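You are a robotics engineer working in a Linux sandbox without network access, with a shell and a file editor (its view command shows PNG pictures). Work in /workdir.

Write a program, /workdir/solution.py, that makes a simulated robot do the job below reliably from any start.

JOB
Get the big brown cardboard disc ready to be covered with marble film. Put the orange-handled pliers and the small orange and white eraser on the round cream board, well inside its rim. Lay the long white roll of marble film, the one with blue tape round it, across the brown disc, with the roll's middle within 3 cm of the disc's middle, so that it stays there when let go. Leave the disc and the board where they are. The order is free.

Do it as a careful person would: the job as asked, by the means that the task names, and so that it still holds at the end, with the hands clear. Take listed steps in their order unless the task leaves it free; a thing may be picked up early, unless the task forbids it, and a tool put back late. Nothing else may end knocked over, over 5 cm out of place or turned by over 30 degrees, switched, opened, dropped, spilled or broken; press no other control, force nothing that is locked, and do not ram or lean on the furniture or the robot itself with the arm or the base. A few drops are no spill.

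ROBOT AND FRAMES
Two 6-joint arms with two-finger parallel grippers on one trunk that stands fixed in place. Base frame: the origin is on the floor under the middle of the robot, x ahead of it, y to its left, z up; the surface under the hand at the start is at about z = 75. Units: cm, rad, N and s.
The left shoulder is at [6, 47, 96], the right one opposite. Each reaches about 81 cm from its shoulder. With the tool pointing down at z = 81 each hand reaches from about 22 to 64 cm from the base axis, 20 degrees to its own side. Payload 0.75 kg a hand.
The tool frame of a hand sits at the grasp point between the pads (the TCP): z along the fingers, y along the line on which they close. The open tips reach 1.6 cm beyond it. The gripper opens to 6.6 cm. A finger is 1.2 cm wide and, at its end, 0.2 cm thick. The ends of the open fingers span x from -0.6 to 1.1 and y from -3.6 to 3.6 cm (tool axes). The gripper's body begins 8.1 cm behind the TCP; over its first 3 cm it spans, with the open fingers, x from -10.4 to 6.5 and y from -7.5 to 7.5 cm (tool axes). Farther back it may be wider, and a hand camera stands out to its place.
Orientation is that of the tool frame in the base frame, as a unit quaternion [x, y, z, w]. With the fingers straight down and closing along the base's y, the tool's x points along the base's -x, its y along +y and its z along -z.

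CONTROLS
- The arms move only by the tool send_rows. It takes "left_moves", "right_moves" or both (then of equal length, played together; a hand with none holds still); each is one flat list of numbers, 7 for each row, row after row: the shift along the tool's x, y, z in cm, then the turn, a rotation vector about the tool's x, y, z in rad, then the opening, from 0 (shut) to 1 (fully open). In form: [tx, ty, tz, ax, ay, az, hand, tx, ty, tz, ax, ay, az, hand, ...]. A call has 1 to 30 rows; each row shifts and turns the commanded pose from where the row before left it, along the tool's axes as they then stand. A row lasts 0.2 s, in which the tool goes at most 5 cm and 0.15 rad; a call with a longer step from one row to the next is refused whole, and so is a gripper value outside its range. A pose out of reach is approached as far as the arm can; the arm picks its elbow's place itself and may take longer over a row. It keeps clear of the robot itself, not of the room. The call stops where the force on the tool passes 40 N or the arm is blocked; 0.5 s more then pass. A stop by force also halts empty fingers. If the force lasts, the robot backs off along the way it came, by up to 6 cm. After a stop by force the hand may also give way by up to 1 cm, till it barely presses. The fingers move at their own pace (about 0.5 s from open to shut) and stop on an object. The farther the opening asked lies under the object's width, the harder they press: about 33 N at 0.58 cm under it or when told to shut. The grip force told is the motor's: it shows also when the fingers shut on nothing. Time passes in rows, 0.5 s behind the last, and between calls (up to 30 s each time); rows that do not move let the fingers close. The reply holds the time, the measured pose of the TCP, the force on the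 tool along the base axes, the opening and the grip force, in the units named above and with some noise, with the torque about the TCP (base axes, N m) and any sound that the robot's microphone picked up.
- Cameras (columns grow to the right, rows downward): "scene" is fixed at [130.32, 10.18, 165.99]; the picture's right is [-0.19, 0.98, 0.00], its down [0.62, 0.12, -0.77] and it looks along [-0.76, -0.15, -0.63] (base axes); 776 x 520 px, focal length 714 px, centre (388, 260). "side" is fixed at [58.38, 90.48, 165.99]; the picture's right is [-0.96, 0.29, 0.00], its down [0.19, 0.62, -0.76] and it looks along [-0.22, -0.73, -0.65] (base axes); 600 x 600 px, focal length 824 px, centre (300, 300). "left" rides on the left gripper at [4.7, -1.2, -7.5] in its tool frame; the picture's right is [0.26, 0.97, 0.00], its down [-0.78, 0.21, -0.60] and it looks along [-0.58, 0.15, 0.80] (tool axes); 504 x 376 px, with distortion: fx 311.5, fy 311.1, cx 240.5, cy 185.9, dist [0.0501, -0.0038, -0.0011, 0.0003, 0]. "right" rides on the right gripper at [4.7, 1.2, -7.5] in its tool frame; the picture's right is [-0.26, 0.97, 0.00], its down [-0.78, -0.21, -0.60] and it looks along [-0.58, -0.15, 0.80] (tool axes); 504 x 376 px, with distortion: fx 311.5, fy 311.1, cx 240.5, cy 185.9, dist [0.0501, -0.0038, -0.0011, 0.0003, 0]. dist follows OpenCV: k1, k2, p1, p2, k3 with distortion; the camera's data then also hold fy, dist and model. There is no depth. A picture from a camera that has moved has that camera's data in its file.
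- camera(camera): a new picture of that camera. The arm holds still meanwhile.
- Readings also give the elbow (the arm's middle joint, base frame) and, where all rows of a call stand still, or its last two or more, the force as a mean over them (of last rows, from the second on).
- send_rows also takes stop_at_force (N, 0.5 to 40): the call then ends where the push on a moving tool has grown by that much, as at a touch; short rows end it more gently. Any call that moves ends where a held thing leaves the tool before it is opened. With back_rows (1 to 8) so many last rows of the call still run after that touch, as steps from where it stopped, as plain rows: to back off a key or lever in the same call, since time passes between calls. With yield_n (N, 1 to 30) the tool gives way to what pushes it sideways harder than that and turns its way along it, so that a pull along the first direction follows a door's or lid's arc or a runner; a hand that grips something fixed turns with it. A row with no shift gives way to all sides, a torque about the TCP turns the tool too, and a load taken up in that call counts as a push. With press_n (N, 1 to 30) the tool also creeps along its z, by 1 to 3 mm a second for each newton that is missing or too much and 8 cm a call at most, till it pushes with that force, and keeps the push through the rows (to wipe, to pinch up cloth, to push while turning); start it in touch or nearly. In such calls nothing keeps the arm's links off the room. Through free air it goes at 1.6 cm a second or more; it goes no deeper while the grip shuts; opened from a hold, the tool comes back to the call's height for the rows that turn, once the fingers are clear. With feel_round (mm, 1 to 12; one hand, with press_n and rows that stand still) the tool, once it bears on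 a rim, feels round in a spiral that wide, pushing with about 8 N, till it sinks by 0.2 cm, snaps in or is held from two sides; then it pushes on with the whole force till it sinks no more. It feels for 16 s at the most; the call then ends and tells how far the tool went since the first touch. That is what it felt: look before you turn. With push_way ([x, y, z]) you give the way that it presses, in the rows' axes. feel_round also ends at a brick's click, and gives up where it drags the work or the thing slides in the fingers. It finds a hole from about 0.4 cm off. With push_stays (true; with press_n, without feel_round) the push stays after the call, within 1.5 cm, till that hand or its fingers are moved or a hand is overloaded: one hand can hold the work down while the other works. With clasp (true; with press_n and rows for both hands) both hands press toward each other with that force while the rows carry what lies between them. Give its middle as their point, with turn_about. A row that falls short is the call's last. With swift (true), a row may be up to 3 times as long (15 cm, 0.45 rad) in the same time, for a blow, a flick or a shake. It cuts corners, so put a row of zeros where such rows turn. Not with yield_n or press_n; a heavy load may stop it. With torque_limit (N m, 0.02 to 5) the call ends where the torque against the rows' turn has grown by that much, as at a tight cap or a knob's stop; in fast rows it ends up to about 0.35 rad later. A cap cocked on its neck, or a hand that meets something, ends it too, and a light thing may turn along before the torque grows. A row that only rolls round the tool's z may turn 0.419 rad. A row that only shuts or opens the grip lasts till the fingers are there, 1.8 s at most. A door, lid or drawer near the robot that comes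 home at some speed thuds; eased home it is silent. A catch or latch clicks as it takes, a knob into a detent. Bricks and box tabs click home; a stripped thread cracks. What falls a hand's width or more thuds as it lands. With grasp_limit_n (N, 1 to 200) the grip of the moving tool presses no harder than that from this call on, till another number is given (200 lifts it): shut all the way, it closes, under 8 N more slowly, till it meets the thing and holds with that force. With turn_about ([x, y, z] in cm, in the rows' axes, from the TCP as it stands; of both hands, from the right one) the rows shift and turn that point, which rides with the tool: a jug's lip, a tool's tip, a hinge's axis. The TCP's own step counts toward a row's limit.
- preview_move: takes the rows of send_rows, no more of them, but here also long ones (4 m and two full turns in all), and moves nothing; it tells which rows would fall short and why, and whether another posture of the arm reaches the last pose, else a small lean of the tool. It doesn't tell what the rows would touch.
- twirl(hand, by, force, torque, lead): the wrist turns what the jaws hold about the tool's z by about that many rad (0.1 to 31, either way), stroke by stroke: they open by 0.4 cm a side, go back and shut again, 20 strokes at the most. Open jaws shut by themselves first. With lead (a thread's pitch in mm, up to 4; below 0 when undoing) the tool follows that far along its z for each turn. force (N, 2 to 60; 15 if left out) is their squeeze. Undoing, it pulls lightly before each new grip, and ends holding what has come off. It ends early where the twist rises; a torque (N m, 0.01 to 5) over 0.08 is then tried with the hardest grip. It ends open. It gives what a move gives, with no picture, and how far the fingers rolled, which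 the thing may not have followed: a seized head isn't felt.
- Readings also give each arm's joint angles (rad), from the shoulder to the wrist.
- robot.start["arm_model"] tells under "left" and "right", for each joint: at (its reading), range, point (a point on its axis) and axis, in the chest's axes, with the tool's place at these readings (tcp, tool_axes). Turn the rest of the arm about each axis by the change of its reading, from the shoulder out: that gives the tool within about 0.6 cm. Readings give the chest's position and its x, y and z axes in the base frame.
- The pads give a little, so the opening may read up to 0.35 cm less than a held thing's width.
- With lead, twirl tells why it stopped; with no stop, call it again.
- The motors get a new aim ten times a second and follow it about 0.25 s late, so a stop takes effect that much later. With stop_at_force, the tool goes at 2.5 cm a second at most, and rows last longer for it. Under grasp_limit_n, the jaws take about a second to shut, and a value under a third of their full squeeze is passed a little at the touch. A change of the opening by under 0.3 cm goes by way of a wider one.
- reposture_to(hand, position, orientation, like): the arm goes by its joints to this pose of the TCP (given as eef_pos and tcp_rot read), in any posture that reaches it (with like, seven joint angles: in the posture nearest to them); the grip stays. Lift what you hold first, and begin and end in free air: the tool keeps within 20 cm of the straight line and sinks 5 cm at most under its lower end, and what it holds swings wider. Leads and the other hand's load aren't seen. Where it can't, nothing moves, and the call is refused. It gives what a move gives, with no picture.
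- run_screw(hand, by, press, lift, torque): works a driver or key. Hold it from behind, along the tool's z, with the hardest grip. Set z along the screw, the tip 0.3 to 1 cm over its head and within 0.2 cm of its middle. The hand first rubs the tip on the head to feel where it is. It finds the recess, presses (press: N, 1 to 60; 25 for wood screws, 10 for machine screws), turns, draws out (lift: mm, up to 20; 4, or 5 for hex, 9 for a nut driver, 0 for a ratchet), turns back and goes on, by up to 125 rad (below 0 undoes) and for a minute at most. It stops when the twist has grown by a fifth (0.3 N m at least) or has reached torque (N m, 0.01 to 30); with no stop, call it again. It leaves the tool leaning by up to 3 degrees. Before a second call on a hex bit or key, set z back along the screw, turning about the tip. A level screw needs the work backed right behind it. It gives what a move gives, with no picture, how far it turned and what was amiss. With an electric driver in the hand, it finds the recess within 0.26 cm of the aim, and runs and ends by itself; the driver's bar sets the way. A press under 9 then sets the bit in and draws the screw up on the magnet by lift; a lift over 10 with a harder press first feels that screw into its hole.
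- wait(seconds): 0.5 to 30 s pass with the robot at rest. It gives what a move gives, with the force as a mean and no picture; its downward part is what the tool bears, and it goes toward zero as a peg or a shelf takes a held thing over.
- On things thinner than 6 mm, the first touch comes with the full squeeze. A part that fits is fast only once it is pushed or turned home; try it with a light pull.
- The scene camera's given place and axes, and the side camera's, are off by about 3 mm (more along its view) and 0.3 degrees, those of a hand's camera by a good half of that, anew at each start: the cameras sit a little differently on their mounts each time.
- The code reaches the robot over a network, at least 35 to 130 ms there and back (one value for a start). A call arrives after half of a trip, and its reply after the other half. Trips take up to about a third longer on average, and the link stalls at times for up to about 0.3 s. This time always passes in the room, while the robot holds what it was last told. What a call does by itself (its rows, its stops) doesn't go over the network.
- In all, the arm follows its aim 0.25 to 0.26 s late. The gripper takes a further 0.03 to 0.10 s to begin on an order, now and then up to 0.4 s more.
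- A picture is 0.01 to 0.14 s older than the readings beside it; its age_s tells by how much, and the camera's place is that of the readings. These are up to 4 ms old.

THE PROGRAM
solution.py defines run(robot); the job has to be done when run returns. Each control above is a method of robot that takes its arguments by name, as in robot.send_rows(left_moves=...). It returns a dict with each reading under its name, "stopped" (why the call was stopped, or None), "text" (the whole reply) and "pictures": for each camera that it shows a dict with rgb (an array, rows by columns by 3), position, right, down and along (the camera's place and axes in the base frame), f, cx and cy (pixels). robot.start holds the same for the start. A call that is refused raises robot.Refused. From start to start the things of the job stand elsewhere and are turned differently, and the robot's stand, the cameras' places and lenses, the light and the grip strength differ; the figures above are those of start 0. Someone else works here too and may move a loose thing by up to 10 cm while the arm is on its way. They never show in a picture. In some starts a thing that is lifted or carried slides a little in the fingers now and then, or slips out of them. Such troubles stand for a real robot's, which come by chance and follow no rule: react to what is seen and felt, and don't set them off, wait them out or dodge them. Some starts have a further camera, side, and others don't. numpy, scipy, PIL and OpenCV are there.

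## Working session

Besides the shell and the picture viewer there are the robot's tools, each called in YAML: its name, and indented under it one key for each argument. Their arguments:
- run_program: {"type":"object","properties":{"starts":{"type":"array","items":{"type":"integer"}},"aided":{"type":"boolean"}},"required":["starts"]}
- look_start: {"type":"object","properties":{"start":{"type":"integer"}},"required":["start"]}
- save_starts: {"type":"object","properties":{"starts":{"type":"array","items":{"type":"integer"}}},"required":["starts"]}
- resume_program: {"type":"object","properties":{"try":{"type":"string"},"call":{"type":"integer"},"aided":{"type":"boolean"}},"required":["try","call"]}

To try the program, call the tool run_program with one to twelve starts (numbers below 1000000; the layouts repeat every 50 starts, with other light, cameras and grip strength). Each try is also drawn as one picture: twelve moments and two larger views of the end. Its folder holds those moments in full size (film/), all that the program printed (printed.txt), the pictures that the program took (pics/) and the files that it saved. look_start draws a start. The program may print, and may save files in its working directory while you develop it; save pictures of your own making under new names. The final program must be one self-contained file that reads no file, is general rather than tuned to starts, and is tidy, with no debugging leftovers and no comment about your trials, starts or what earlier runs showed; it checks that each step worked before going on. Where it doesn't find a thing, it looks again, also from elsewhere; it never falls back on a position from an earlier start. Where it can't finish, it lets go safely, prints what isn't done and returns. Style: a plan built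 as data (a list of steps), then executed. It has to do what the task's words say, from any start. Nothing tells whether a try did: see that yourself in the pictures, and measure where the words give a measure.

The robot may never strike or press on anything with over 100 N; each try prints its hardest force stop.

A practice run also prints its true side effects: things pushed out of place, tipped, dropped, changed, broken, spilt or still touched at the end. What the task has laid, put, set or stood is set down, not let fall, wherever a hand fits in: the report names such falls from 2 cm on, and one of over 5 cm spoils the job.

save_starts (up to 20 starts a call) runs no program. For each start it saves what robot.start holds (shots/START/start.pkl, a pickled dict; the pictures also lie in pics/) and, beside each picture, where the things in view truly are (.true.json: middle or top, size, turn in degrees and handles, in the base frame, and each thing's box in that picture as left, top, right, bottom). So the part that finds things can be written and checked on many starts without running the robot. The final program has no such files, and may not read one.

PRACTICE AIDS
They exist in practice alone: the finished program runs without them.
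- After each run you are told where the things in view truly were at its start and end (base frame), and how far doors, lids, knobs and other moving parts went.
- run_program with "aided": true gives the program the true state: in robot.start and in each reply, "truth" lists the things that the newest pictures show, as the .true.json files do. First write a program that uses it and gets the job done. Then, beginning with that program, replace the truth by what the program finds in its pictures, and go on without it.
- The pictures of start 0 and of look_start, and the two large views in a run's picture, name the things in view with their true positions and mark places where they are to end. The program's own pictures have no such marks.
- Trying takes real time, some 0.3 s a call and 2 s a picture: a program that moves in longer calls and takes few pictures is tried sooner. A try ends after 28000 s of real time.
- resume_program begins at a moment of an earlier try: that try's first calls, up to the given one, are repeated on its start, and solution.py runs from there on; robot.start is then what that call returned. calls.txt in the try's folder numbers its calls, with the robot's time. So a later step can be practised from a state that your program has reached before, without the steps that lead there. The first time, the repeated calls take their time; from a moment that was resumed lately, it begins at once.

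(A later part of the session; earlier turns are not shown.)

```bash
cd /workdir && cat src/c_plan.py
```

```text
# ---------------------------------------------------------------- the plan

@dataclass(frozen=True)
class Hold:
    """A place where the fingers can take a thing."""
    along: float            # from the thing's middle
    widths: tuple           # least, usual and greatest finger gap of a good hold
    shut_to: float = 0.0    # fingers that stop short do not squeeze a round thing away if it slips

    @property
    def open_to(self):
        return min(self.widths[1] + 2.4, FULL_GAP)

    @property
    def fingers(self):
        """Where the open fingers stand beside the thing."""
        side = self.open_to / 2 + 0.3
        return np.array(list(product(self.along + np.array([-1.0, 0, 1.0]), (-side, side))))


@dataclass(frozen=True)
class Step:
    """Lay a thing on one of the two round mats."""
    thing: Thing
    onto: Thing
    aim_within: float       # how far from the mat's middle the thing's middle may be aimed ...
    done_within: float      # ... and how far from it it may end
    hold: Hold              # where the thing hangs level in the fingers
    tip_clearance: float    # height of the fingertips over the thing's underside
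    margin: float           # room wanted round it
    leans: tuple            # degrees; a leaning hand reaches farther out, or nearer to the base plate
    max_bank: float = 0.0   # degrees; so does one that is turned about a round thing's axis
    drags: tuple = ()       # further holds, only good for drawing the thing along the table
    must_leave: tuple = ()  # things that have to be off the mat first

    @property
    def within_rim(self):
        return self.thing.radius < self.onto.radius

    def __str__(self):
        return f"{self.thing.name} onto the {self.onto.name}"


ROLL_HOLD = Hold(0.0, (3.85, 4.2, 4.6), shut_to=3.45)
PLAN = [
    Step(PLIERS, onto=BOARD, aim_within=4.2, done_within=6.0, hold=Hold(-0.2, (4.9, 5.9, 6.3)),
         tip_clearance=0.25, margin=1.8, leans=(0, 10, 18, 25, -15, -30),
         drags=(Hold(-4.8, (1.5, 2.3, 3.5)), Hold(5.5, (4.6, 5.8, 6.3)))),
    Step(ERASER, onto=BOARD, aim_within=4.6, done_within=5.7, hold=Hold(0.0, (0.8, 2.2, 2.7)),
         tip_clearance=0.25, margin=1.6, leans=(0, 10, 18, 25, -15, -30)),
    Step(ROLL, onto=DISC, aim_within=1.2, done_within=2.0, hold=ROLL_HOLD,
         tip_clearance=0.4, margin=3.2, leans=(0, 10, 20, 29), max_bank=15,
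         drags=tuple(replace(ROLL_HOLD, along=along) for along in (-18, -13, -8, 8, 13, 18)),
         must_leave=(PLIERS, ERASER)),
]


# ---------------------------------------------------------------- what is in the way

HAZARD_STEP = 0.4


def crowding(room, wanted):
    return 20 * np.maximum(1 - room / wanted, 0) ** 2


def gap_between(places, thing, other):
    """Below zero where the thing lies on the other."""
    return other.distance(places[other], places[thing].to_table(thing.footprint)).min()


def cell_index(points):
    shape = np.diff(TABLE_AREA)[::2] // HAZARD_STEP
    index = np.round((points - TABLE_AREA[::2]) / HAZARD_STEP).clip(0, shape - 1).astype(int)
    return index[..., 0], index[..., 1]


class Surroundings:
    """Where clutter stands on the table and where no camera has looked, from the first views that show it."""

    def __init__(self, views, places):
        self.cells = grid(TABLE_AREA, HAZARD_STEP)
        self.unseen = self.cells[..., 0] > PLATE_FRONT + 4
        clutter, free = np.zeros_like(self.unseen), np.ones_like(self.unseen)
        for thing, spot in places.items():
            free &= thing.distance(spot, self.cells) > 1.4       # clear of its shadow
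        for view in views:
            rgb, seen = view.top(TABLE_AREA, HAZARD_STEP, TABLE_Z)
            bright = rgb.max(axis=2)
            yellowish = blur(rgb[..., 1] - 1.07 * rgb[..., 2], 1.0) > 0
            odd = seen & free & self.unseen & ((bright < 0.3) | (rgb.min(axis=2) < 0.62 * bright) | yellowish)
            _, labels, stats, _ = cv2.connectedComponentsWithStats(np.uint8(odd))
            points = self.cells[odd & (stats[labels, cv2.CC_STAT_AREA] >= 6)]
            for height in np.arange(0, 4.1, 0.25):      # one picture does not tell how high they are
                share = height / (view.position[2] - TABLE_Z)
                clutter[cell_index(points + share * (view.position[:2] - points))] = True
            self.unseen &= bright == 0
        self.hazard = np.maximum(crowding(self.distance_to(clutter & free), 4.5),
                                 0.05 * crowding(self.distance_to(self.unseen), 4.0))
        table = np.zeros(free.shape, np.uint8)          # between things that lie on it, there surely is table
        if not free.all():
            cv2.fillConvexPoly(table, cv2.convexHull(np.int32(np.argwhere(~free)[:, ::-1])), 1)
        self.brink = 0.3 * crowding(self.distance_to(table == 0), 11.0)

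    @staticmethod
    def distance_to(mask):
        outside, inside = (cv2.distanceTransform(np.uint8(m), cv2.DIST_L2, 5).clip(0, 99) for m in (~mask, mask))
        return HAZARD_STEP * (outside - inside)

    def unseen_near(self, point, radius):
        return self.cells[self.unseen & (length(self.cells - point) < radius)]

    def cost(self, points):
        """The cost of bringing each set of points so near to clutter or to ground that is out of sight."""
        return self.hazard[cell_index(points)].max(axis=-1)

    def brink_cost(self, spots):
        return self.brink[cell_index(spots.xy)]


# ---------------------------------------------------------------- how to do a step

CARRY_HEIGHT = 2.7          # low, so that a thing that slips out hardly falls
CROSSING_HEIGHT = 3.7       # where the way passes over another thing
DUCKING_HEIGHT = 0.9        # while a part of the thing is under the base plate
RELAY_COST = 4.0            # of setting a thing down on the way, to take it again from nearer by
MAX_STRAIN = 1.15
EASY_STRAIN = 0.8


def strain_cost(strain):
    return np.where(strain < MAX_STRAIN, 1.5 * strain ** 2 + 40 * np.maximum(strain - 1, 0), np.inf)


def swing_cost(thing, angle):
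    angle = np.abs(wrap(angle))
    return 0.04 * thing.radius * angle * (1 + angle)


def all_spots(points, yaws):
    return Spot(np.repeat(points, len(yaws), axis=0), np.tile(yaws, len(points)))


def leg(start, end, count):
    """Spots on the way from one spot to another, closer together at both ends."""
    share = 0.5 - 0.5 * np.cos(np.linspace(0, np.pi, count + 1))
    return Spot(start.xy + np.outer(share, end.xy - start.xy), start.yaw + share * wrap(end.yaw - start.yaw))


@dataclass
class Grip:
    """A way for a hand to hold a step's thing."""
    arm: Arm
    step: Step
    hold: Hold
    flip: float
    lean: float
    failures: int = 0

    @property
    def drags(self):
        return self.hold is not self.step.hold

    @property
    def cost(self):
        off_balance = abs(self.hold.along) / self.step.thing.radius
        leaning = (3.0 if self.lean > 0 else 30.0) * self.lean ** 2       # leant back, the hand's body hangs low
        return leaning + 1.1 * off_balance + 0.3 * self.failures ** 3

    def banked_pose(self, spot, floor, bank):
        turn = tool_turn(spot.yaw + self.flip, self.lean, bank)
        depth = (1.6 * np.cos(self.lean) + 0.6 * np.sin(abs(self.lean))) * np.cos(bank) + 3.5 * np.abs(np.sin(bank))
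        middle = at_height(spot.to_table([(self.hold.along, 0)])[..., 0, :], floor + self.step.thing.height / 2)
        middle, down = middle - turn.apply([0.25, 0, 0]), turn.apply(UP)
        return middle + down * ((floor + depth - middle[..., 2]) / down[..., 2])[..., None], turn

    def pose(self, spot, floor):
        """The tool's pose with the fingers astride the thing and their lowest corner on the floor.

        What slips out of a banked hand is sent rolling, so the hand banks no more than its reach needs.
        """
        if not self.step.max_bank:
            return self.banked_pose(spot, floor, 0.0)
        left, right = (self.arm.tightness(*self.banked_pose(spot, floor, bank)) for bank in (0.05, -0.05))
        excess, gain = np.maximum((left + right) / 2 - EASY_STRAIN, 0), (right - left) / 0.1
        limit = np.radians(self.step.max_bank)
        return self.banked_pose(spot, floor, np.clip(excess * gain / (gain ** 2 + 1), -limit, limit))


def all_grips(step, arms):
    ways = product(arms, (step.hold, *step.drags), (0, np.pi), np.radians(step.leans))
    return [Grip(arm, step, hold, flip, lean) for arm, hold, flip, lean in ways]


def banking(turn):
    return np.abs(turn.apply([0, 1, 0])[..., 2])


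def covered(step, spots):
    """Points that the thing and the fingers take up when it is set down at the spots."""
    return spots.to_table(np.vstack([step.thing.footprint, step.hold.fingers]))


@dataclass
class Transfer:
    """One pick and place: the grip, the spots it passes (first, via, last) and the height of the carry."""
    grip: Grip
    route: list
    lift: float


@dataclass
class Planner:
    """Finds the cheapest transfer for a step, given where everything was last seen."""
    arms: list
    grips: dict
    places: dict
    surroundings: Surroundings

    @property
    def plate_front(self):
        return PLATE_FRONT + np.mean([arm.error_shift[0] for arm in self.arms])

    def floor(self, points):
        return TABLE_Z + np.max([mat.height * (length(points - self.places[mat].xy) < mat.radius)
                                 for mat in MATS if mat in self.places], axis=0)

    def pose(self, grip, spot):
        return grip.pose(spot, self.floor(spot.to_table(grip.hold.fingers)).max(axis=-1))

    def room(self, step, points, things=LOOSE):
        """The least distance from each set of points to any thing but the step's own."""
        others = [thing for thing in things if thing in self.places and thing is not step.thing]
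        return np.min([np.full(points.shape[:-2], 99.0)]
                      + [thing.distance(self.places[thing], points).min(axis=-1) for thing in others], axis=0)

    def trailing_cost(self, step, points):
        """The cost of what a thing that trails on the table would run into: other things, and the mats' edges."""
        edges = tuple(mat for mat in MATS if mat in self.places and gap_between(self.places, step.thing, mat) > 0)
        return crowding(self.room(step, points, LOOSE + edges), 1.5)

    def off_plate(self, points):
        return points[..., 0].min(axis=-1) - self.plate_front

    def hazard(self, step, points):
        return self.surroundings.cost(points) + np.minimum(crowding(self.off_plate(points), step.margin + 0.8), 30)

    def carried_pose(self, grip, spots, lift):
        clear = ramp(self.off_plate(spots.to_table(grip.step.thing.outline)), 0.3, 1.5)
        return grip.pose(spots, TABLE_Z + grip.step.tip_clearance + clear * lift + (1 - clear) * DUCKING_HEIGHT)

    def reach_cost(self, grip, spots):
        position, turn = self.pose(grip, spots)
        corners = np.stack([position + turn.apply(corner) for corner in HAND_CORNERS], axis=-2)
        return (strain_cost(grip.arm.strain(position, turn)) + 50 * banking(turn) ** 2
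                + 0.15 * np.minimum(self.surroundings.cost(corners[..., :2]), 20))

    def take_cost(self, grip):
        """The cost of taking the thing with this grip where it lies now."""
        spot = self.places[grip.step.thing]
        room = self.room(grip.step, spot.to_table(grip.hold.fingers))
        return 1.5 * self.reach_cost(grip, spot) + 0.2 * crowding(room, 0.5) if room > -0.3 else np.inf

    def spot_cost(self, step, spots):
        points = covered(step, spots)
        room = self.room(step, points)
        fits = (room > 0.3) & (self.off_plate(points) > 0.5)
        return np.where(fits, self.hazard(step, points) + crowding(room, step.margin), np.inf)

    def goals(self, step):
        """Spots where the step would be done, and what each costs."""
        middle = self.places[step.onto].xy
        offsets = np.vstack([[0, 0], *(r * circle(1.0)[::3] for r in np.arange(step.aim_within, 1, -0.7))])
        spots = all_spots(middle + offsets, np.radians(np.arange(0, 360, 15 if step.within_rim else 4)))
        off_middle = (length(spots.xy - middle) / step.aim_within) ** 2
        off_rim = step.onto.radius - length(spots.to_table(step.thing.outline) - middle).max(axis=-1)
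        cost = off_middle + crowding(off_rim, 4.5) if step.within_rim else 5 * off_middle
        return spots, cost + self.spot_cost(step, spots)

    def has_room(self, step):
        return np.isfinite(self.goals(step)[1]).any()

    def relays(self, step):
        """Spots on the way to the mat where the thing could be set down for another grip, and their costs."""
        start, middle = self.places[step.thing], self.places[step.onto].xy
        points = grid(around([start.xy, middle], 8), 2).reshape(-1, 2)
        turns = np.arange(-3, 4) * (10 if step.thing is ROLL else 20)
        spots = all_spots(points[length(points - start.xy) > 3], start.yaw + np.radians(turns))
        footprint = spots.to_table(step.thing.footprint)
        if step.thing is ROLL:
            unsafe = crowding(self.room(step, footprint, MATS), 2.0)
        else:
            unsafe = 4 * np.ptp(self.floor(footprint), axis=1) + 2 * self.surroundings.brink_cost(spots)
        cramped = 1.5 * ramp(spots.xy[:, 0] - self.plate_front, 16, 8)
        way_on = np.max([self.surroundings.cost(footprint + share * (middle - spots.xy)[:, None])
                         for share in np.linspace(0.1, 0.8, 8)], axis=0)
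        return spots, self.spot_cost(step, spots) + unsafe + cramped + 0.7 * way_on

    def onward_cost(self, grip, relays, goals, goal_cost):
        """The cost of finishing with this grip from each of the spots on the way."""
        yaws, which = np.unique(relays.yaw, return_inverse=True)
        finish = self.reach_cost(grip, goals) + goal_cost + swing_cost(grip.step.thing, goals.yaw - yaws[:, None])
        return grip.cost + self.reach_cost(grip, relays) + finish.min(axis=1)[which]

    def best_route(self, grip, end):
        """The cheapest way to a spot, straight or round a corner, as (cost, transfer)."""
        step, start = grip.step, self.places[grip.step.thing]
        halfway, sideways = leg(start, end, 2)[1], heading(bearing(end.xy - start.xy) + np.pi / 2)
        options = []
        for aside, yaw in product((0, -4, 4, -9, 9), (halfway.yaw, start.yaw, end.yaw)):
            via = Spot(halfway.xy + aside * sideways, yaw)
            legs = leg(start, via, 10), leg(via, end, 10)
            spots = Spot(np.vstack([part.xy for part in legs]), np.hstack([part.yaw for part in legs]))
            points = spots.to_table(step.thing.footprint)
            danger, room = self.hazard(step, points), self.room(step, points)
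            lift = CARRY_HEIGHT if room.min() > 0.7 * step.margin else CROSSING_HEIGHT
            if grip.drags:
                danger += self.trailing_cost(step, points)
            elif step.thing is not ROLL:
                danger += crowding(self.room(step, points, [ROLL]), 1.5) + self.surroundings.brink_cost(spots)
            position, turn = self.carried_pose(grip, spots, lift)
            strain = grip.arm.strain(position, turn)
            near = ramp(room, step.margin, -1)
            cost = (danger.mean() + 0.5 * danger.max() + step.margin * (1.2 * near.max() + 2 * near.mean())
                    + 0.04 * abs(aside) + 0.1 * (yaw != halfway.yaw) + 15 * banking(turn).mean()
                    + 40 * max(strain.max() - max(1, strain[0]), 0))
            options.append((cost, Transfer(grip, [start, via, end], lift)))
        return min(options, key=lambda option: option[0])

    def wishes(self, step, leaving):
        """The ground that another step's goals cover, and their costs once some things have moved on."""
        cleared = replace(self, places={t: spot for t, spot in self.places.items() if t not in leaving})
        spots, cost = cleared.goals(step)
        cost += np.min([self.reach_cost(grip, spots) + grip.cost + min(self.take_cost(grip), RELAY_COST)
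                        for grip in self.grips[step] if not grip.drags], axis=0)
        cost = np.minimum(cost, 1e3)
        good = cost < cost.min() + 20
        return covered(step, spots[good]), cost[good] - cost.min(), step.margin

    @staticmethod
    def room_left(step, spot, wishes):
        """What the other steps would cost, with this step's thing at a spot."""
        return sum(np.min(cost + crowding(step.thing.distance(spot, points).min(axis=-1), margin))
                   for points, cost, margin in wishes)

    def plan(self, step, open_steps, moves_made):
        """A transfer to the step's goal or to a spot on the way; None if no grip takes the thing."""
        start, grips = self.places[step.thing], self.grips[step]
        (goals, goal_cost), (relays, relay_cost) = self.goals(step), self.relays(step)
        onward = np.min([self.onward_cost(grip, relays, goals, goal_cost)
                         for grip in grips if not grip.drags], axis=0)
        by_another = min(onward.min(), 50) + RELAY_COST + 0.2 * length(relays.xy - self.places[step.onto].xy)
        relay_cost += RELAY_COST * (1 + moves_made ** 2) + np.minimum(onward, by_another)
        here, there = start.to_table(step.thing.footprint), relays.to_table(step.thing.footprint)
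        dragged = length(relays.xy - start.xy) / step.thing.radius
        drag_cost = relay_cost + np.where(dragged < 1, 0.5 * dragged, np.inf) + np.max(
            [self.trailing_cost(step, here + share * (there - here)) for share in np.linspace(0.2, 1, 5)], axis=0)
        options = []
        for grip in grips:
            take = self.take_cost(grip) + grip.cost
            if take == np.inf:
                continue
            for spots, cost in [(relays, drag_cost)] if grip.drags else [(relays, relay_cost), (goals, goal_cost)]:
                total = take + cost + self.reach_cost(grip, spots) + swing_cost(step.thing, spots.yaw - start.yaw)
                options += [(total[k], grip, spots[k]) for k in np.argsort(total)[:120] if total[k] < np.inf]
        leaving = [other.thing for other in open_steps]
        wishes = [self.wishes(other, leaving) for other in open_steps
                  if other is not step and {other.thing, other.onto} <= set(self.places)]
        options.sort(key=lambda option: option[0])
        options = [(cost + self.room_left(step, end, wishes), grip, end) for cost, grip, end in options[:800]]
        best_cost, best = np.inf, None
        for cost, grip, end in sorted(options, key=lambda option: option[0])[:150]:
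            if cost < best_cost:
                extra, transfer = self.best_route(grip, end)
                if cost + extra < best_cost:
                    best_cost, best = cost + extra, transfer
        return best

    def rake(self, step):
        """For a thing too near the base plate: an arm, and its pose with the fingertips behind the thing."""
        spot = self.places[step.thing]
        edge = spot.to_table(step.thing.footprint)
        behind = np.array([edge[np.abs(edge[:, 1] - spot.xy[1]) < 3.0, 0].min() - 1.7, spot.xy[1]])
        position = at_height(behind, self.floor(behind) + 1.8)
        options = [(arm.strain(position, turn), arm, turn) for arm in self.arms
                   for lean in np.radians([15, 22, 29]) for turn in (tool_turn(0, -lean), tool_turn(np.pi, lean))]
        strain, arm, turn = min(options, key=lambda option: option[0])
        if strain > MAX_STRAIN or spot.xy[0] > self.plate_front + 11:
            raise StepFailed(f"no hand reaches the {step.thing.name}")
        return arm, position, turn
```

```bash
cd /workdir && cat src/d_job.py
```

```text
# ---------------------------------------------------------------- doing it

MAX_ROUNDS = 32
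STRAY = 14.0                # how far from its known way a thing is looked for at first
RAKE_LENGTH = 7.0
SEARCH_POINTS = ((35, -15), (35, 15), (58, -15), (58, 15))


class Job:
    def __init__(self, robot, plan):
        self.robot, self.plan = robot, plan
        self.arms = [Arm(robot, "left"), Arm(robot, "right")]
        self.grips = {step: all_grips(step, self.arms) for step in plan}
        self.places, self.trails, self.overviews, self.surroundings = {}, {}, [], None
        self.moves, self.misses, self.to_move = Counter(), Counter(), set()
        self.pattern = veins(View(robot.start["pictures"]["scene"]))[0]
        for arm in self.arms:
            arm.calibrate(arm.placed(robot.start["pictures"][arm.name]), self.pattern, doubt_shift=1.5)

    # ------------------------------------------------------------ looking

    def picture(self, camera):
        return View(self.robot.camera(camera=camera)["pictures"][camera])

    def overview(self, point):
        """A picture of the table round a point, from high up with the nearer hand."""
        arm = min(self.arms, key=lambda arm: length(point - arm.shoulder[:2]))
        way = point - arm.shoulder[:2]
        inward = -np.sign(arm.shoulder[1])
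        facing = inward * np.clip(inward * bearing(way), -0.5, 1.4)
        place = arm.shoulder[:2] + np.clip(length(way) - 10, 28, 42) * heading(facing)
        arm.swing_to(at_height(place, TABLE_Z + 28), tool_turn(facing))
        view = arm.calibrate(arm.look(), self.pattern)
        arm.park()
        return view

    def further_views(self):
        """Views from elsewhere, for things that the scene camera does not show."""
        if "side" in self.robot.start["pictures"]:
            view = self.picture("side")
            register(view, self.pattern, view.position, 0.02, 1.0)
            yield view
        for thing in LOOSE + MATS:
            for point in self.trails.get(thing, SEARCH_POINTS):
                if thing not in self.places:
                    yield self.overview(np.array(point, float))

    def find_things(self, view):
        for group, min_share in ((LOOSE, 0.6), (MATS, 0.15)):
            for thing in group:
                trail = self.trails.get(thing, [])
                area = around(trail, thing.radius + STRAY * (1 + self.misses[thing])) if trail else TABLE_AREA
                hints = [Spot(point) for point in trail if thing in MATS]       # a covered mat hardly stands out
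                spot = self.places.get(thing) or locate(thing, view, min_share, area, hints)
                if spot:
                    self.places[thing], self.trails[thing] = spot, [spot.xy]
            for thing in set(group) & set(self.places):
                view.leave_out(thing, self.places[thing])
        return len(self.places) == len(LOOSE + MATS)

    def survey(self):
        """With the hands out of the way, find everything anew and see what stands round it."""
        for arm in self.arms:
            arm.park()
        scene, self.places = self.picture("scene"), {}
        complete = self.find_things(scene)
        self.pattern = veins(scene)[0]
        if not complete:
            any(self.find_things(view) for view in self.further_views())
        self.misses = Counter({thing: self.misses[thing] + 1 for thing in LOOSE + MATS if thing not in self.places})
        self.surroundings = Surroundings([scene, *self.overviews], self.places)
        if DISC in self.places and not self.overviews:
            unseen = self.surroundings.unseen_near(self.places[DISC].xy, ROLL.radius + 9)
            if len(unseen):
                self.overviews.append(self.overview(unseen.mean(axis=0)))
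                self.find_things(self.overviews[-1])
                self.surroundings = Surroundings([scene, *self.overviews], self.places)

    def neighbours(self, thing, within):
        """The loose things that lie on a thing or so near it."""
        return {other for other in LOOSE if other in self.places and other is not thing
                and gap_between(self.places, other, thing) < within}

    def is_done(self, step):
        if not {step.thing, step.onto} <= set(self.places) or step.thing in self.to_move:
            return False
        spot, middle = self.places[step.thing], self.places[step.onto].xy
        off_rim = step.onto.radius - length(spot.to_table(step.thing.outline) - middle).max()
        return (length(spot.xy - middle) <= step.done_within and (off_rim > 1.8 or not step.within_rim)
                and not self.neighbours(step.thing, -1.0))

    def can_begin(self, step):
        if not {step.thing, step.onto} <= set(self.places):
            return False
        return step.thing in self.to_move or self.neighbours(step.onto, 0).isdisjoint(step.must_leave)

    def recheck(self, thing, spot, view):
        """The thing's spot as the hand's camera sees it from near by."""
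        if thing is ROLL:
            found = refine(thing, [view, self.picture("scene")], spot, 0.25)
        else:
            found = (refine(thing, [view], spot, 0.25)
                     or locate(thing, view, 0.25, around([spot.xy], thing.radius + 4)))
        if found:
            found.yaw = spot.yaw + wrap(found.yaw - spot.yaw, thing.period)
        if not found or length(found.to_table(thing.outline) - spot.to_table(thing.outline)).max() > 2.5:
            raise StepFailed(f"the {thing.name} did not show at the expected place")
        return found

    # ------------------------------------------------------------ handling

    def approach(self, planner, transfer):
        """Bring the open hand just over the thing, looking as it goes."""
        grip, thing = transfer.grip, transfer.grip.step.thing
        arm, spot = grip.arm, transfer.route[0]
        position, turn = planner.pose(grip, spot)
        back = -turn.apply(UP)
        arm.set_gap(FULL_GAP)
        arm.swing_to(position + 17.0 * back, turn)
        arm.calibrate(arm.look(), self.pattern)
        arm.settle(position + 9.0 * back, turn)
        spot = self.recheck(thing, spot, arm.calibrate(arm.look(), self.pattern))
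        position, turn = planner.pose(grip, spot)
        if max(arm.strain(position, turn), arm.strain(*planner.pose(grip, transfer.route[-1]))) > MAX_STRAIN + 0.1:
            raise StepFailed(f"the {arm.name} arm does not reach as far as was planned")
        arm.move(position + 5.5 * UP, turn, 1.0)
        arm.move(position + max(3.2, thing.height + 0.5) * UP, turn, 0.7)
        transfer.route[0] = self.recheck(thing, spot, arm.look())

    def take(self, planner, transfer):
        """Feel for the surface and shut the fingers just over it."""
        grip, step, arm = transfer.grip, transfer.grip.step, transfer.grip.arm
        position, turn = planner.pose(grip, transfer.route[0])
        arm.set_gap(grip.hold.open_to)
        for aside in (0, 0.35, -0.35):
            aim = position + aside * turn.apply([0, 1, 0])
            arm.move(aim + 2.5 * UP, turn, 0.6)
            surface = arm.touch_down(aim, turn, 1.9)
            if surface < 0.7:
                break
            arm.rise(2.5 - surface, 0.6)
        else:
            arm.error_shift = arm.error_shift - 0.25 * UP
            raise StepFailed(f"a finger met something beside the {step.thing.name}")
        arm.ease_up(step.tip_clearance)
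        arm.set_gap(grip.hold.shut_to, rows=6)
        arm.set_gap(grip.hold.shut_to)
        if not self.holds(grip):
            arm.set_gap(grip.hold.open_to, rows=4)
            raise StepFailed(f"the fingers missed the {step.thing.name}")
        arm.error_shift = arm.error_shift - surface * UP

    @staticmethod
    def holds(grip):
        return grip.arm.squeezes() and grip.hold.widths[0] <= grip.arm.gap() <= grip.hold.widths[2]

    def check_hold(self, grip):
        if not self.holds(grip):
            raise StepFailed(f"the {grip.step.thing.name} slipped")

    def carry(self, planner, grip, route, lift):
        """Lift the thing and carry it through the spots of a route."""
        arm, step = grip.arm, grip.step
        arm.settle(*planner.carried_pose(grip, route[0], lift), 0.4, tolerance=0.4)
        self.check_hold(grip)
        for start, end in zip(route, route[1:]):
            sweep = length(end.to_table(step.thing.outline) - start.to_table(step.thing.outline)).max()
            poses = planner.carried_pose(grip, leg(start, end, 2 + int(sweep))[1:], lift)
            arm.follow(arm.joints(*arm.as_read(*poses)))
            self.check_hold(grip)

    def set_down(self, planner, grip, spot):
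        """Lower the thing till it bears, then open the fingers slowly and only a little."""
        arm, step = grip.arm, grip.step
        position, turn = planner.pose(grip, spot)
        position = position + step.tip_clearance * UP
        arm.settle(position + 2.6 * UP, turn, 0.6, tolerance=0.4)
        arm.touch_down(position, turn, 2.1)
        arm.rise(0.12, 1.0)
        arm.set_gap(max(arm.gap(), grip.hold.widths[0]) + 1.4, rows=10)

    def perform(self, planner, transfer):
        grip, thing = transfer.grip, transfer.grip.step.thing
        self.trails[thing] = [spot.xy for spot in reversed(transfer.route)]
        try:
            self.approach(planner, transfer)
            self.take(planner, transfer)
            self.to_move.add(thing)             # wherever it might fall, it has yet to be set down
            self.carry(planner, grip, transfer.route, transfer.lift)
            self.set_down(planner, grip, transfer.route[-1])
            self.to_move.discard(thing)
        except StepFailed:
            for other in self.grips[grip.step]:
                other.failures += other.arm is grip.arm and other.hold is grip.hold
            self.let_go(planner, transfer)
            raise

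    def let_go(self, planner, transfer):
        """After a mishap, set down whatever is still between the fingers, if it can be where it was taken."""
        grip, arm = transfer.grip, transfer.grip.arm
        if not arm.squeezes():
            return
        position, turn = arm.pose()
        yaw = bearing(turn.apply([0, 1, 0])) - np.pi / 2 - grip.flip
        spot = Spot(position[:2] - grip.hold.along * heading(yaw), yaw)
        try:
            if self.holds(grip):
                self.carry(planner, grip, [spot, transfer.route[0]], transfer.lift)
                spot = transfer.route[0]
            self.set_down(planner, grip, spot)
        except StepFailed:
            arm.set_gap(arm.gap() + 1.4, rows=10)

    def rake_out(self, planner, step):
        """Draw a thing away from the base plate with the half-open fingers."""
        arm, position, turn = planner.rake(step)
        back = -turn.apply(UP)
        arm.set_gap(2.0)
        arm.swing_to(position + (4.0, 0, 0) + 15.0 * back, turn)
        arm.calibrate(arm.look(), self.pattern)
        arm.settle(position + 4.0 * back, turn, 0.8)
        arm.touch_down(position, turn, 1.9)
        arm.ease_up(0.4)
        arm.move(arm.pose()[0] + (RAKE_LENGTH, 0, 0), turn, 0.4)
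        arm.move(arm.pose()[0] - (1.0, 0, 0), turn, 0.4)

    # ------------------------------------------------------------ the executor

    def work_on(self, step, open_steps):
        planner = Planner(self.arms, self.grips, self.places, self.surroundings)
        self.to_move.discard(step.thing)
        if not planner.has_room(step):
            self.to_move |= self.neighbours(step.onto, 0)
            raise StepFailed(f"there is no room for the {step.thing.name}")
        transfer = planner.plan(step, open_steps, self.moves[step])
        if transfer:
            print(f"{step}: {transfer.grip.arm.name} hand, from {transfer.route[0]} to {transfer.route[-1]}")
            self.perform(planner, transfer)
            self.moves[step] += 1
        elif self.neighbours(step.thing, 1.8):
            self.to_move |= self.neighbours(step.thing, 1.8)
            raise StepFailed(f"there is no room for the fingers beside the {step.thing.name}")
        else:
            print(f"{step}: no grip takes it at {self.places[step.thing]}")
            self.rake_out(planner, step)

    def open_steps(self):
        self.survey()
        return [step for step in self.plan if not self.is_done(step)]

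    def execute(self):
        """Work till two fresh looks, some seconds apart, show every step done; returns the steps that are not."""
        failures, open_steps = Counter(), self.plan
        for rounds_left in range(MAX_ROUNDS, -1, -1):
            step = None
            try:
                open_steps = self.open_steps()
                if not open_steps:
                    self.robot.wait(seconds=4.0)
                    open_steps = self.open_steps()
                if not open_steps or not rounds_left:
                    break
                step = min(filter(self.can_begin, open_steps), default=None,
                           key=lambda s: (failures[s] // 3, s.thing not in self.to_move))
                if step is None:
                    raise StepFailed("not everything was found")
                self.work_on(step, open_steps)
            except StepFailed as failure:
                failures[step] += 1
                print(f"Looking again, because {failure}.")
                if failures[None] > 3:
                    break
        return open_steps


def run(robot):
    left_over = Job(robot, PLAN).execute()
    for step in left_over:
        print(f"Not done: {step}.")
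    if not left_over:
        print("All steps are done.")
```

```bash
cd /workdir && cat src/a_vision.py
```

```text
"""Clear the brown cardboard disc and lay the roll of marble film across it.

All places are measured in the frame of the fixed scene camera.  The arms' readings are off
by some degrees, so a hand finds its true pose by matching the table's marble veins in its own
picture with those in the scene picture.  Units: cm, rad, N.
"""
from collections import Counter
from dataclasses import dataclass, replace
from itertools import product

import cv2
import numpy as np
from scipy.optimize import least_squares, minimize
from scipy.spatial.transform import Rotation

TABLE_Z = 75.0
TABLE_AREA = (8.0, 95.0, -72.0, 72.0)      # x from, x to, y from, y to
TABLE_MIDDLE = (42.0, 0.0)                 # of the part that the hands reach
PLATE_FRONT, PLATE_TOP = 18.3, 83.8        # the robot's base plate, which overhangs the table
UP = np.array([0.0, 0.0, 1.0])


# ---------------------------------------------------------------- geometry

def heading(yaw):
    return np.stack([np.cos(yaw), np.sin(yaw)], axis=-1)


def bearing(vector):
    return np.arctan2(vector[..., 1], vector[..., 0])


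def length(vector):
    return np.linalg.norm(vector, axis=-1)


def at_height(xy, z):
    return np.insert(xy, 2, z, axis=-1)


def wrap(angle, period=2 * np.pi):
    return (angle + period / 2) % period - period / 2


def ramp(value, zero, one):
    return np.clip((value - zero) / (one - zero), 0.0, 1.0)


def blur(image, sigma):
    return cv2.GaussianBlur(image, (0, 0), sigma)


def around(points, margin):
    low, high = np.min(points, axis=0) - margin, np.max(points, axis=0) + margin
    return low[0], high[0], low[1], high[1]


def grid(area, step):
    return np.dstack(np.meshgrid(np.arange(*area[:2], step), np.arange(*area[2:], step), indexing="ij"))


@dataclass
class Spot:
    """Where a thing lies on the table; with arrays for xy and yaw, many such spots at once."""
    xy: np.ndarray
    yaw: float = 0.0
    match: float = 1.0

    def to_table(self, points):
        along, across = np.transpose(points)[..., None]
        ahead = heading(self.yaw)[..., None, :]
        return self.xy[..., None, :] + along * ahead + across * ahead[..., ::-1] * (-1, 1)

    def __getitem__(self, index):
        return Spot(self.xy[index], self.yaw[index])

    def __str__(self):
        return f"({self.xy[0]:.1f}, {self.xy[1]:.1f}) at {np.degrees(self.yaw):.0f} deg"


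# ---------------------------------------------------------------- pictures

class View:
    """A picture together with the pose of its camera."""

    def __init__(self, picture, hidden=None):
        self.lens = picture
        self.position = np.array(picture["position"], float)
        self.axes = np.column_stack([picture[k] for k in ("right", "down", "along")])
        raw = np.asarray(picture["rgb"], np.float32)
        self.white = self._marble_colour(raw).astype(np.float32)
        self.rgb = raw / self.white
        self.black = self.rgb.max(axis=2) < 0.35
        self.clear = np.ones(self.black.shape, np.float32)
        self.clear[:2] = self.clear[-2:] = self.clear[:, :2] = self.clear[:, -2:] = 0
        if hidden is not None:
            fingers = cv2.dilate((hidden & self.black).astype(np.uint8), np.ones((7, 7))) > 0
            self.clear[fingers] = self.rgb[fingers] = 0

    @staticmethod
    def _marble_colour(rgb):
        """The colour of the marble, the grey thing with veins, which serves as white."""
        grey = rgb.mean(axis=2)
        greyish = (rgb.min(axis=2) > 0.72 * rgb.max(axis=2)) & (rgb.max(axis=2) < 250)
        greyish &= grey > 0.55 * np.percentile(grey, 90)
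        fine = np.log(blur(grey, 1.0) + 5) - np.log(blur(grey, 3.0) + 5)
        marble = greyish & (blur(np.minimum(np.abs(fine), 0.05), 5.0) > 0.012)
        pixels = rgb[marble] if marble.sum() > 500 else rgb[grey >= np.median(grey)]
        tint = np.median((pixels + 1) / (pixels[:, 1:2] + 1), axis=0)
        return np.clip(tint, 0.85, 1.15) * max(np.percentile(pixels[:, 1], 70), 1.0)

    def project(self, points):
        """Columns and rows of points; those that the camera faces away from get column -1."""
        rays = (points - self.position) @ self.axes
        ahead = rays[..., 2] > 0.6 * length(rays)
        depth = np.where(ahead, rays[..., 2], 1e3)
        u, v = rays[..., 0] / depth, rays[..., 1] / depth
        k1, k2, p1, p2, k3 = self.lens.get("dist", np.zeros(5))
        r = u * u + v * v
        gain = 1 + r * (k1 + r * (k2 + r * k3))
        u, v = (u * gain + 2 * p1 * u * v + p2 * (r + 2 * u * u),
                v * gain + 2 * p2 * u * v + p1 * (r + 2 * v * v))
        col = self.lens["cx"] - 0.5 + self.lens["f"] * u
        row = self.lens["cy"] - 0.5 + self.lens.get("fy", self.lens["f"]) * v
        return np.where(ahead, col, -1).astype(np.float32), row.astype(np.float32)

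    def top(self, area, step, z):
        """The plane at height z seen from above (rows along x), and which cells are in sight."""
        col, row = self.project(at_height(grid(area, step), z))
        return (cv2.remap(self.rgb, col, row, cv2.INTER_LINEAR),
                cv2.remap(self.clear, col, row, cv2.INTER_NEAREST) > 0)

    def leave_out(self, thing, spot):
        """From now on, ignore the part of the picture that a found thing takes up."""
        ground = spot.to_table(thing.footprint + 0.5 * np.sign(thing.footprint))
        points = np.vstack([at_height(ground, TABLE_Z + z) for z in (0, thing.height)])
        pixels = np.column_stack(self.project(points))
        pixels = pixels[pixels[:, 0] != -1]
        if len(pixels):
            cv2.fillConvexPoly(self.clear, cv2.convexHull(pixels.astype(np.int32)), 0)


def colour_map(rgb, colour, step):
    """How surely (0 to 1) each cell of a top view has the named colour."""
    if colour == "cream":
        rgb = blur(rgb, 0.3 / step)
    r, g, b = np.moveaxis(rgb + 0.02, 2, 0)
    bright = np.maximum(np.maximum(r, g), b)
    warmth = (r - b) / bright
    hue = (g - b) / np.maximum(r - b, 0.01)
    if colour == "black":
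        return np.maximum(ramp(bright, 0.26, 0.18),
                          ramp(bright, 0.55, 0.42) * ramp(np.abs(warmth), 0.32, 0.24))
    lit = ramp(bright, 0.18, 0.26)
    if colour == "red":
        return lit * ramp(warmth, 0.22, 0.34) * ramp(hue, 0.3, 0.24)
    if colour == "orange":
        return lit * ramp(warmth, 0.17, 0.26) * ramp(hue, 0.22, 0.28) * ramp(hue, 0.5, 0.44)
    if colour == "brown":
        return lit * ramp(warmth, 0.17, 0.27) * ramp(hue, 0.42, 0.48) * ramp(hue, 0.8, 0.7)
    if colour == "blue":
        return lit * ramp(-warmth, 0.22, 0.42) * ramp((g - r) / bright, 0.36, 0.28)
    grey = ramp(bright, 0.35, 0.5) * ramp(np.abs(warmth), 0.22, 0.14)
    if colour == "cream":
        tint = grey * (np.log(g / b) - 0.7 * np.log(r / g))     # faint, and fainter in some cameras
        full = np.clip(np.percentile(blur(tint, 1.0 / step), 90), 0.018, 0.04)
        return ramp(tint, 0.3 * full, 0.8 * full)
    return grey


# ---------------------------------------------------------------- camera pose from the marble

VEIN_STEP = 0.2


def veins(view):
    """The table's pattern from above, freed of light and shade, and where it is in sight."""
    rgb, seen = view.top(TABLE_AREA, VEIN_STEP, TABLE_Z)
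    grey = rgb.mean(axis=2)
    seen &= (grey > 0.38) & (rgb.min(axis=2) > 0.7 * rgb.max(axis=2))
    seen = cv2.erode(seen.astype(np.float32), np.ones((5, 5)))

    def mean(image, radius):
        return blur(image * seen, radius / VEIN_STEP) / (blur(seen, radius / VEIN_STEP) + 1e-6)

    shade = np.log(grey + 0.03)
    detail = (mean(shade, 0.15) - mean(shade, 0.8)) * seen
    return (detail / np.sqrt(mean(detail ** 2, 1.5) + 0.015 ** 2)).astype(np.float32), seen


def vein_pairs(view, pattern, search, size):
    """Table points as the view places them, and the same points as the pattern places them."""
    own, seen = veins(view)
    reach, half = int(search / VEIN_STEP), int(size / VEIN_STEP)
    padded = np.pad(pattern, reach)
    pairs = []
    for i in range(half, own.shape[0] - half, 9):
        for j in range(half, own.shape[1] - half, 9):
            cells = np.s_[i - half:i + half + 1, j - half:j + half + 1]
            if not seen[i, j] or seen[cells].mean() < 0.7 or own[cells].std() < 0.5:
                continue
            window = padded[i - half:i + half + 1 + 2 * reach, j - half:j + half + 1 + 2 * reach]
            score = cv2.matchTemplate(window, own[cells], cv2.TM_CCORR) / np.sum(own[cells] ** 2)
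            a, b = np.unravel_index(score.argmax(), score.shape)
            if score[a, b] < 0.3 or min(a, b) == 0 or max(a, b) == 2 * reach:
                continue
            peak = [0.5 * (s[0] - s[2]) / (s[0] - 2 * s[1] + s[2] - 1e-9)
                    for s in (score[a - 1:a + 2, b], score[a, b - 1:b + 2])]
            pairs.append([[i, j], [i + a + peak[0] - reach, j + b + peak[1] - reach]])
    pairs = np.reshape(pairs, (-1, 2, 2)) * VEIN_STEP + TABLE_AREA[::2]
    return pairs[:, 0], pairs[:, 1]


def register(view, pattern, pivot, doubt_turn, doubt_shift):
    """Correct the view's pose so that its veins fall on the pattern.

    Returns the correction as a turn about the pivot and a shift, or None without a sure match.
    """
    axes, position = view.axes, view.position
    doubt = np.array([doubt_turn] * 3 + [doubt_shift] * 2 + [min(doubt_shift, 0.25)])

    def corrected(change):
        turn = Rotation.from_rotvec(change[:3]).as_matrix()
        return turn @ axes, pivot + turn @ (position - pivot) + change[3:]

    def misfit(change, rays, points):
        turned, eye = corrected(change)
        ways = rays @ turned.T
        hits = eye[:2] + ways[:, :2] * (TABLE_Z - eye[2]) / ways[:, 2:]
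        spread = (0.05 + 0.012 * length(rays)) * np.sqrt(len(rays) / 15)    # far marble tells less
        return np.concatenate([((hits - points) / spread[:, None]).ravel(), change / doubt])

    change = np.zeros(6)
    for search, size, slack in ((8.0, 3.5, 0.6), (2.0, 2.5, 0.3), (0.8, 2.0, 0.2)):
        own, true = vein_pairs(view, pattern, search, size)
        agree = cv2.findHomography(own, true, cv2.RANSAC, slack)[1] if len(own) >= 15 else None
        if agree is None or agree.sum() < max(15, 0.25 * len(own)):
            view.axes, view.position = axes, position
            return None
        agree = agree.ravel() > 0
        rays = (at_height(own[agree], TABLE_Z) - view.position) @ view.axes
        change = least_squares(misfit, change, args=(rays, true[agree])).x
        view.axes, view.position = corrected(change)
    return Rotation.from_rotvec(change[:3]), change[3:]


# ---------------------------------------------------------------- the things and their looks

def bar(start, end, half_width):
    return np.array([(start, -half_width), (end, -half_width), (end, half_width), (start, half_width)])


def circle(radius):
    return radius * heading(np.linspace(0, 2 * np.pi, 60, endpoint=False))


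def both_sides(points):
    return [np.array(points), np.array(points) * (1, -1)]


def prism(colour, outlines, bottom, top):
    """A solid as a stack of slices: (height over the table, colour, outline)."""
    return [(z, colour, outline) for z in np.linspace(bottom, top, 1 + int((top - bottom) / 0.25))
            for outline in outlines]


def tube(colour, start, end, radius):
    return [(radius * (1 - np.cos(a)), colour, bar(start, end, radius * np.sin(a)))
            for a in np.linspace(0.2, np.pi - 0.2, 15)]


@dataclass(eq=False)
class Thing:
    name: str
    slices: list            # what it looks like
    colours: dict           # the colours it is known by, with their weights
    outline: np.ndarray     # what it covers on the table, long axis first
    period: float           # the turn after which it looks the same (0: round)
    step: float             # cell size for the fine fit

    @property
    def radius(self):
        return length(self.outline).max()

    @property
    def height(self):
        return max(z for z, _, _ in self.slices)

    @property
    def footprint(self):
        """Closely set points on the outline and within it."""
        ends = zip(self.outline, np.roll(self.outline, -1, axis=0))
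        edge = np.vstack([np.linspace(a, b, 1 + int(length(b - a) / 1.8), endpoint=False) for a, b in ends])
        return np.vstack([edge, edge[1::3] * (1, 0.4)])

    def distance(self, spot, points):
        """How far points lie outside the thing's outline (inside: below zero)."""
        corners = spot.to_table(self.outline)
        outward = heading(bearing(np.roll(corners, -1, axis=0) - corners) - np.pi / 2)
        return np.max(points @ outward.T - np.sum(corners * outward, axis=1), axis=-1)


ROLL_RADIUS = 2.1
DISC = Thing("brown disc", prism("brown", [circle(14.4)], 0.3, 0.3), {"brown": 1},
             circle(14.4), 0, 0.2)
BOARD = Thing("cream board", prism("cream", [circle(15.5)], 0.2, 0.2), {"cream": 1},
              circle(15.5), 0, 0.2)
PLIERS = Thing(
    "pliers",
    prism("black", both_sides([(-9.0, 0), (-9.0, 0.25), (-7.5, 0.7), (-5.3, 1.1), (-4.2, 1.2),
                               (-1.9, 2.05), (-0.9, 2.1), (-0.9, 0)]), 0.75, 1.25)
    + prism("red", both_sides([(-0.8, 0.35), (-1.0, 1.5), (-0.8, 2.6), (-0.4, 2.95), (-0.1, 2.6),
                               (0.5, 2.6), (5.0, 2.9), (8.2, 2.7), (9.2, 2.2), (8.9, 1.6),
                               (5.8, 1.4), (1.9, 0.55)]), 0.45, 1.55)
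    + prism("black", both_sides([(0.4, 2.65), (0.55, 1.8), (0.9, 1.55), (1.8, 1.55), (2.3, 2.05),
                                 (6.5, 2.2), (8.2, 2.45), (8.3, 2.75), (5.0, 2.95)]), 0.45, 1.55),
    {"red": 1, "black": 0.5},
    np.array([(-9.1, -0.4), (-0.5, -3), (9.2, -3), (9.2, 3), (-0.5, 3), (-9.1, 0.4)]), 2 * np.pi, 0.08)
ERASER = Thing(      # known by its sleeve; the white rubber may stick out at either end
    "eraser",
    prism("white", [bar(-4.1, -1.87, 1.1), bar(1.87, 4.1, 1.1)], 0.3, 1.5)
    + prism("orange", [bar(-1.87, 1.87, 1.1)], 0.3, 1.5),
    {"orange": 1, "white": 0.3}, bar(-4.1, 4.1, 1.1), np.pi, 0.06)
ROLL = Thing(
    "film roll",
    tube("white", -22.5, -18.0, ROLL_RADIUS) + tube("blue", -18.0, -16.0, ROLL_RADIUS)
    + tube("white", -16.0, 16.0, ROLL_RADIUS)
    + tube("blue", 16.0, 18.0, ROLL_RADIUS) + tube("white", 18.0, 22.5, ROLL_RADIUS),
    {"blue": 1}, bar(-22.5, 22.5, ROLL_RADIUS), np.pi, 0.12)
LOOSE, MATS = (PLIERS, ERASER, ROLL), (DISC, BOARD)


class Canvas:
    """One view's top picture of an area, for comparison with drawings of one thing."""

    def __init__(self, view, thing, area, step):
        self.thing, self.area, self.step = thing, area, step
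        self.slices = sorted(thing.slices, key=lambda s: s[0])
        self.eye = view.position - TABLE_Z * UP
        self.level = 0.6 * thing.height
        rgb, seen = view.top(area, step, TABLE_Z + self.level)
        seen &= length(grid(area, step) - self.eye[:2]) < 3.6 * (self.eye[2] - self.level)   # not too grazing
        if "cream" in thing.colours:
            seen &= blur(rgb[..., 1], 0.4 / step) * view.white[1] < 241       # glare washes the tint out
        self.maps = {c: (colour_map(rgb, c, step) * seen).astype(np.float32) for c in thing.colours}
        self.unblocked = seen * (1 - colour_map(rgb, "black", step))       # the robot is black
        self.seen = seen if "black" in thing.colours else self.unblocked

    def draw(self, spot, corner, shape):
        """The thing at a spot as this camera would see it: one layer for each of its colours."""
        colours = list(self.thing.colours)
        image = np.zeros((*shape, len(colours)), np.uint8)
        for z, colour, outline in self.slices:
            scale = (self.eye[2] - self.level) / (self.eye[2] - z)
            points = self.eye[:2] + (spot.to_table(outline) - self.eye[:2]) * scale
            cells = np.round((points - corner)[:, ::-1] * 16 / self.step).astype(np.int32)
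            cv2.fillPoly(image, [cells], [255 * (colour == c) for c in colours], shift=4)
        return {c: image[..., k].astype(np.float32) / 255 for k, c in enumerate(colours)}

    def halo(self, layers):
        """The strip round a drawing, where the thing's colours should have ended."""
        body = np.minimum(sum(layers.values()), 1)
        width = 2 * int(np.clip(0.15 * self.thing.radius, 0.8, 1.5) / self.step) + 1
        return cv2.dilate(body, cv2.getStructuringElement(cv2.MORPH_ELLIPSE, (width, width))) - body

    def search(self):
        """The spot in the whole area that looks most like the thing."""
        half = int((self.thing.radius + 4) / self.step)
        middle = np.reshape(self.area, (2, 2)).mean(axis=1)
        turn = min(0.2, 1.2 / self.thing.radius)
        best, best_score = None, -np.inf
        for yaw in np.arange(0, self.thing.period or turn, turn):
            layers = self.draw(Spot(middle, yaw), middle - half * self.step, (2 * half + 1,) * 2)
            halo, score = self.halo(layers), 0
            for colour, weight in self.thing.colours.items():
                kernel = layers[colour] / layers[colour].sum() - halo / halo.sum()
                score = score + weight * cv2.filter2D(self.maps[colour], -1, kernel,
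                                                      borderType=cv2.BORDER_CONSTANT)
            if score.max() > best_score:
                cell = np.unravel_index(score.argmax(), score.shape)
                best = Spot(np.multiply(cell, self.step) + self.area[::2], yaw)
                best_score = score.max()
        return best

    def agreement(self, spot):
        """Area where drawing and picture agree in colour, less the area where they differ."""
        layers = self.draw(spot, self.area[::2], self.seen.shape)
        return self.step ** 2 * sum(weight * float(np.sum(layers[c] * (2 * self.maps[c] - self.seen)))
                                    for c, weight in self.thing.colours.items())

    def judge(self, spot):
        """The share of the thing's main colour that is in sight, and how well that part matches."""
        layers = self.draw(spot, self.area[::2], self.seen.shape)
        colour = next(iter(self.thing.colours))
        body, halo = layers[colour], self.halo(layers)
        inside = np.sum(body * self.maps[colour]) / (np.sum(body * self.unblocked) + 1e-6)
        outside = np.sum(halo * self.maps[colour]) / (np.sum(halo * self.unblocked) + 1e-6)
        return np.sum(body * self.unblocked) / (body.sum() + 1e-6), inside - outside


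MIN_MATCH = 0.5


def refine(thing, views, spot, min_share, rounds=3):
    """Fit the thing near a spot to the views; None if it does not show there."""
    canvases = [Canvas(v, thing, around([spot.xy], thing.radius + 5), thing.step) for v in views]

    def moved(change):
        return Spot(spot.xy + change[:2], spot.yaw + (thing.period > 0) * change[2] / thing.radius)

    def misfit(change):
        return 0.15 * change @ change - sum(canvas.agreement(moved(change)) for canvas in canvases)

    fit = minimize(misfit, np.zeros(3), method="Nelder-Mead",
                   options={"initial_simplex": np.vstack([np.zeros(3), 0.5 * np.eye(3)]) - 0.12,
                            "xatol": 0.02, "fatol": 0.02, "maxfev": 150})
    found = moved(fit.x)
    if length(fit.x) > 1.5 and rounds > 1:
        return refine(thing, views, found, min_share, rounds - 1)
    shares, matches = np.transpose([c.judge(found) for c in canvases])
    found.match = float(shares @ matches / (shares.sum() + 1e-6))
    return found if shares.sum() >= min_share and found.match >= MIN_MATCH else None


def locate(thing, view, min_share, area=TABLE_AREA, hints=()):
    """Search an area for the thing, try some likely spots as well, and take the best match."""
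    guesses = Canvas(view, thing, area, 0.25).search(), *hints
    found = filter(None, (refine(thing, [view], spot, min_share) for spot in guesses))
    return max(found, key=lambda spot: spot.match, default=None)
```

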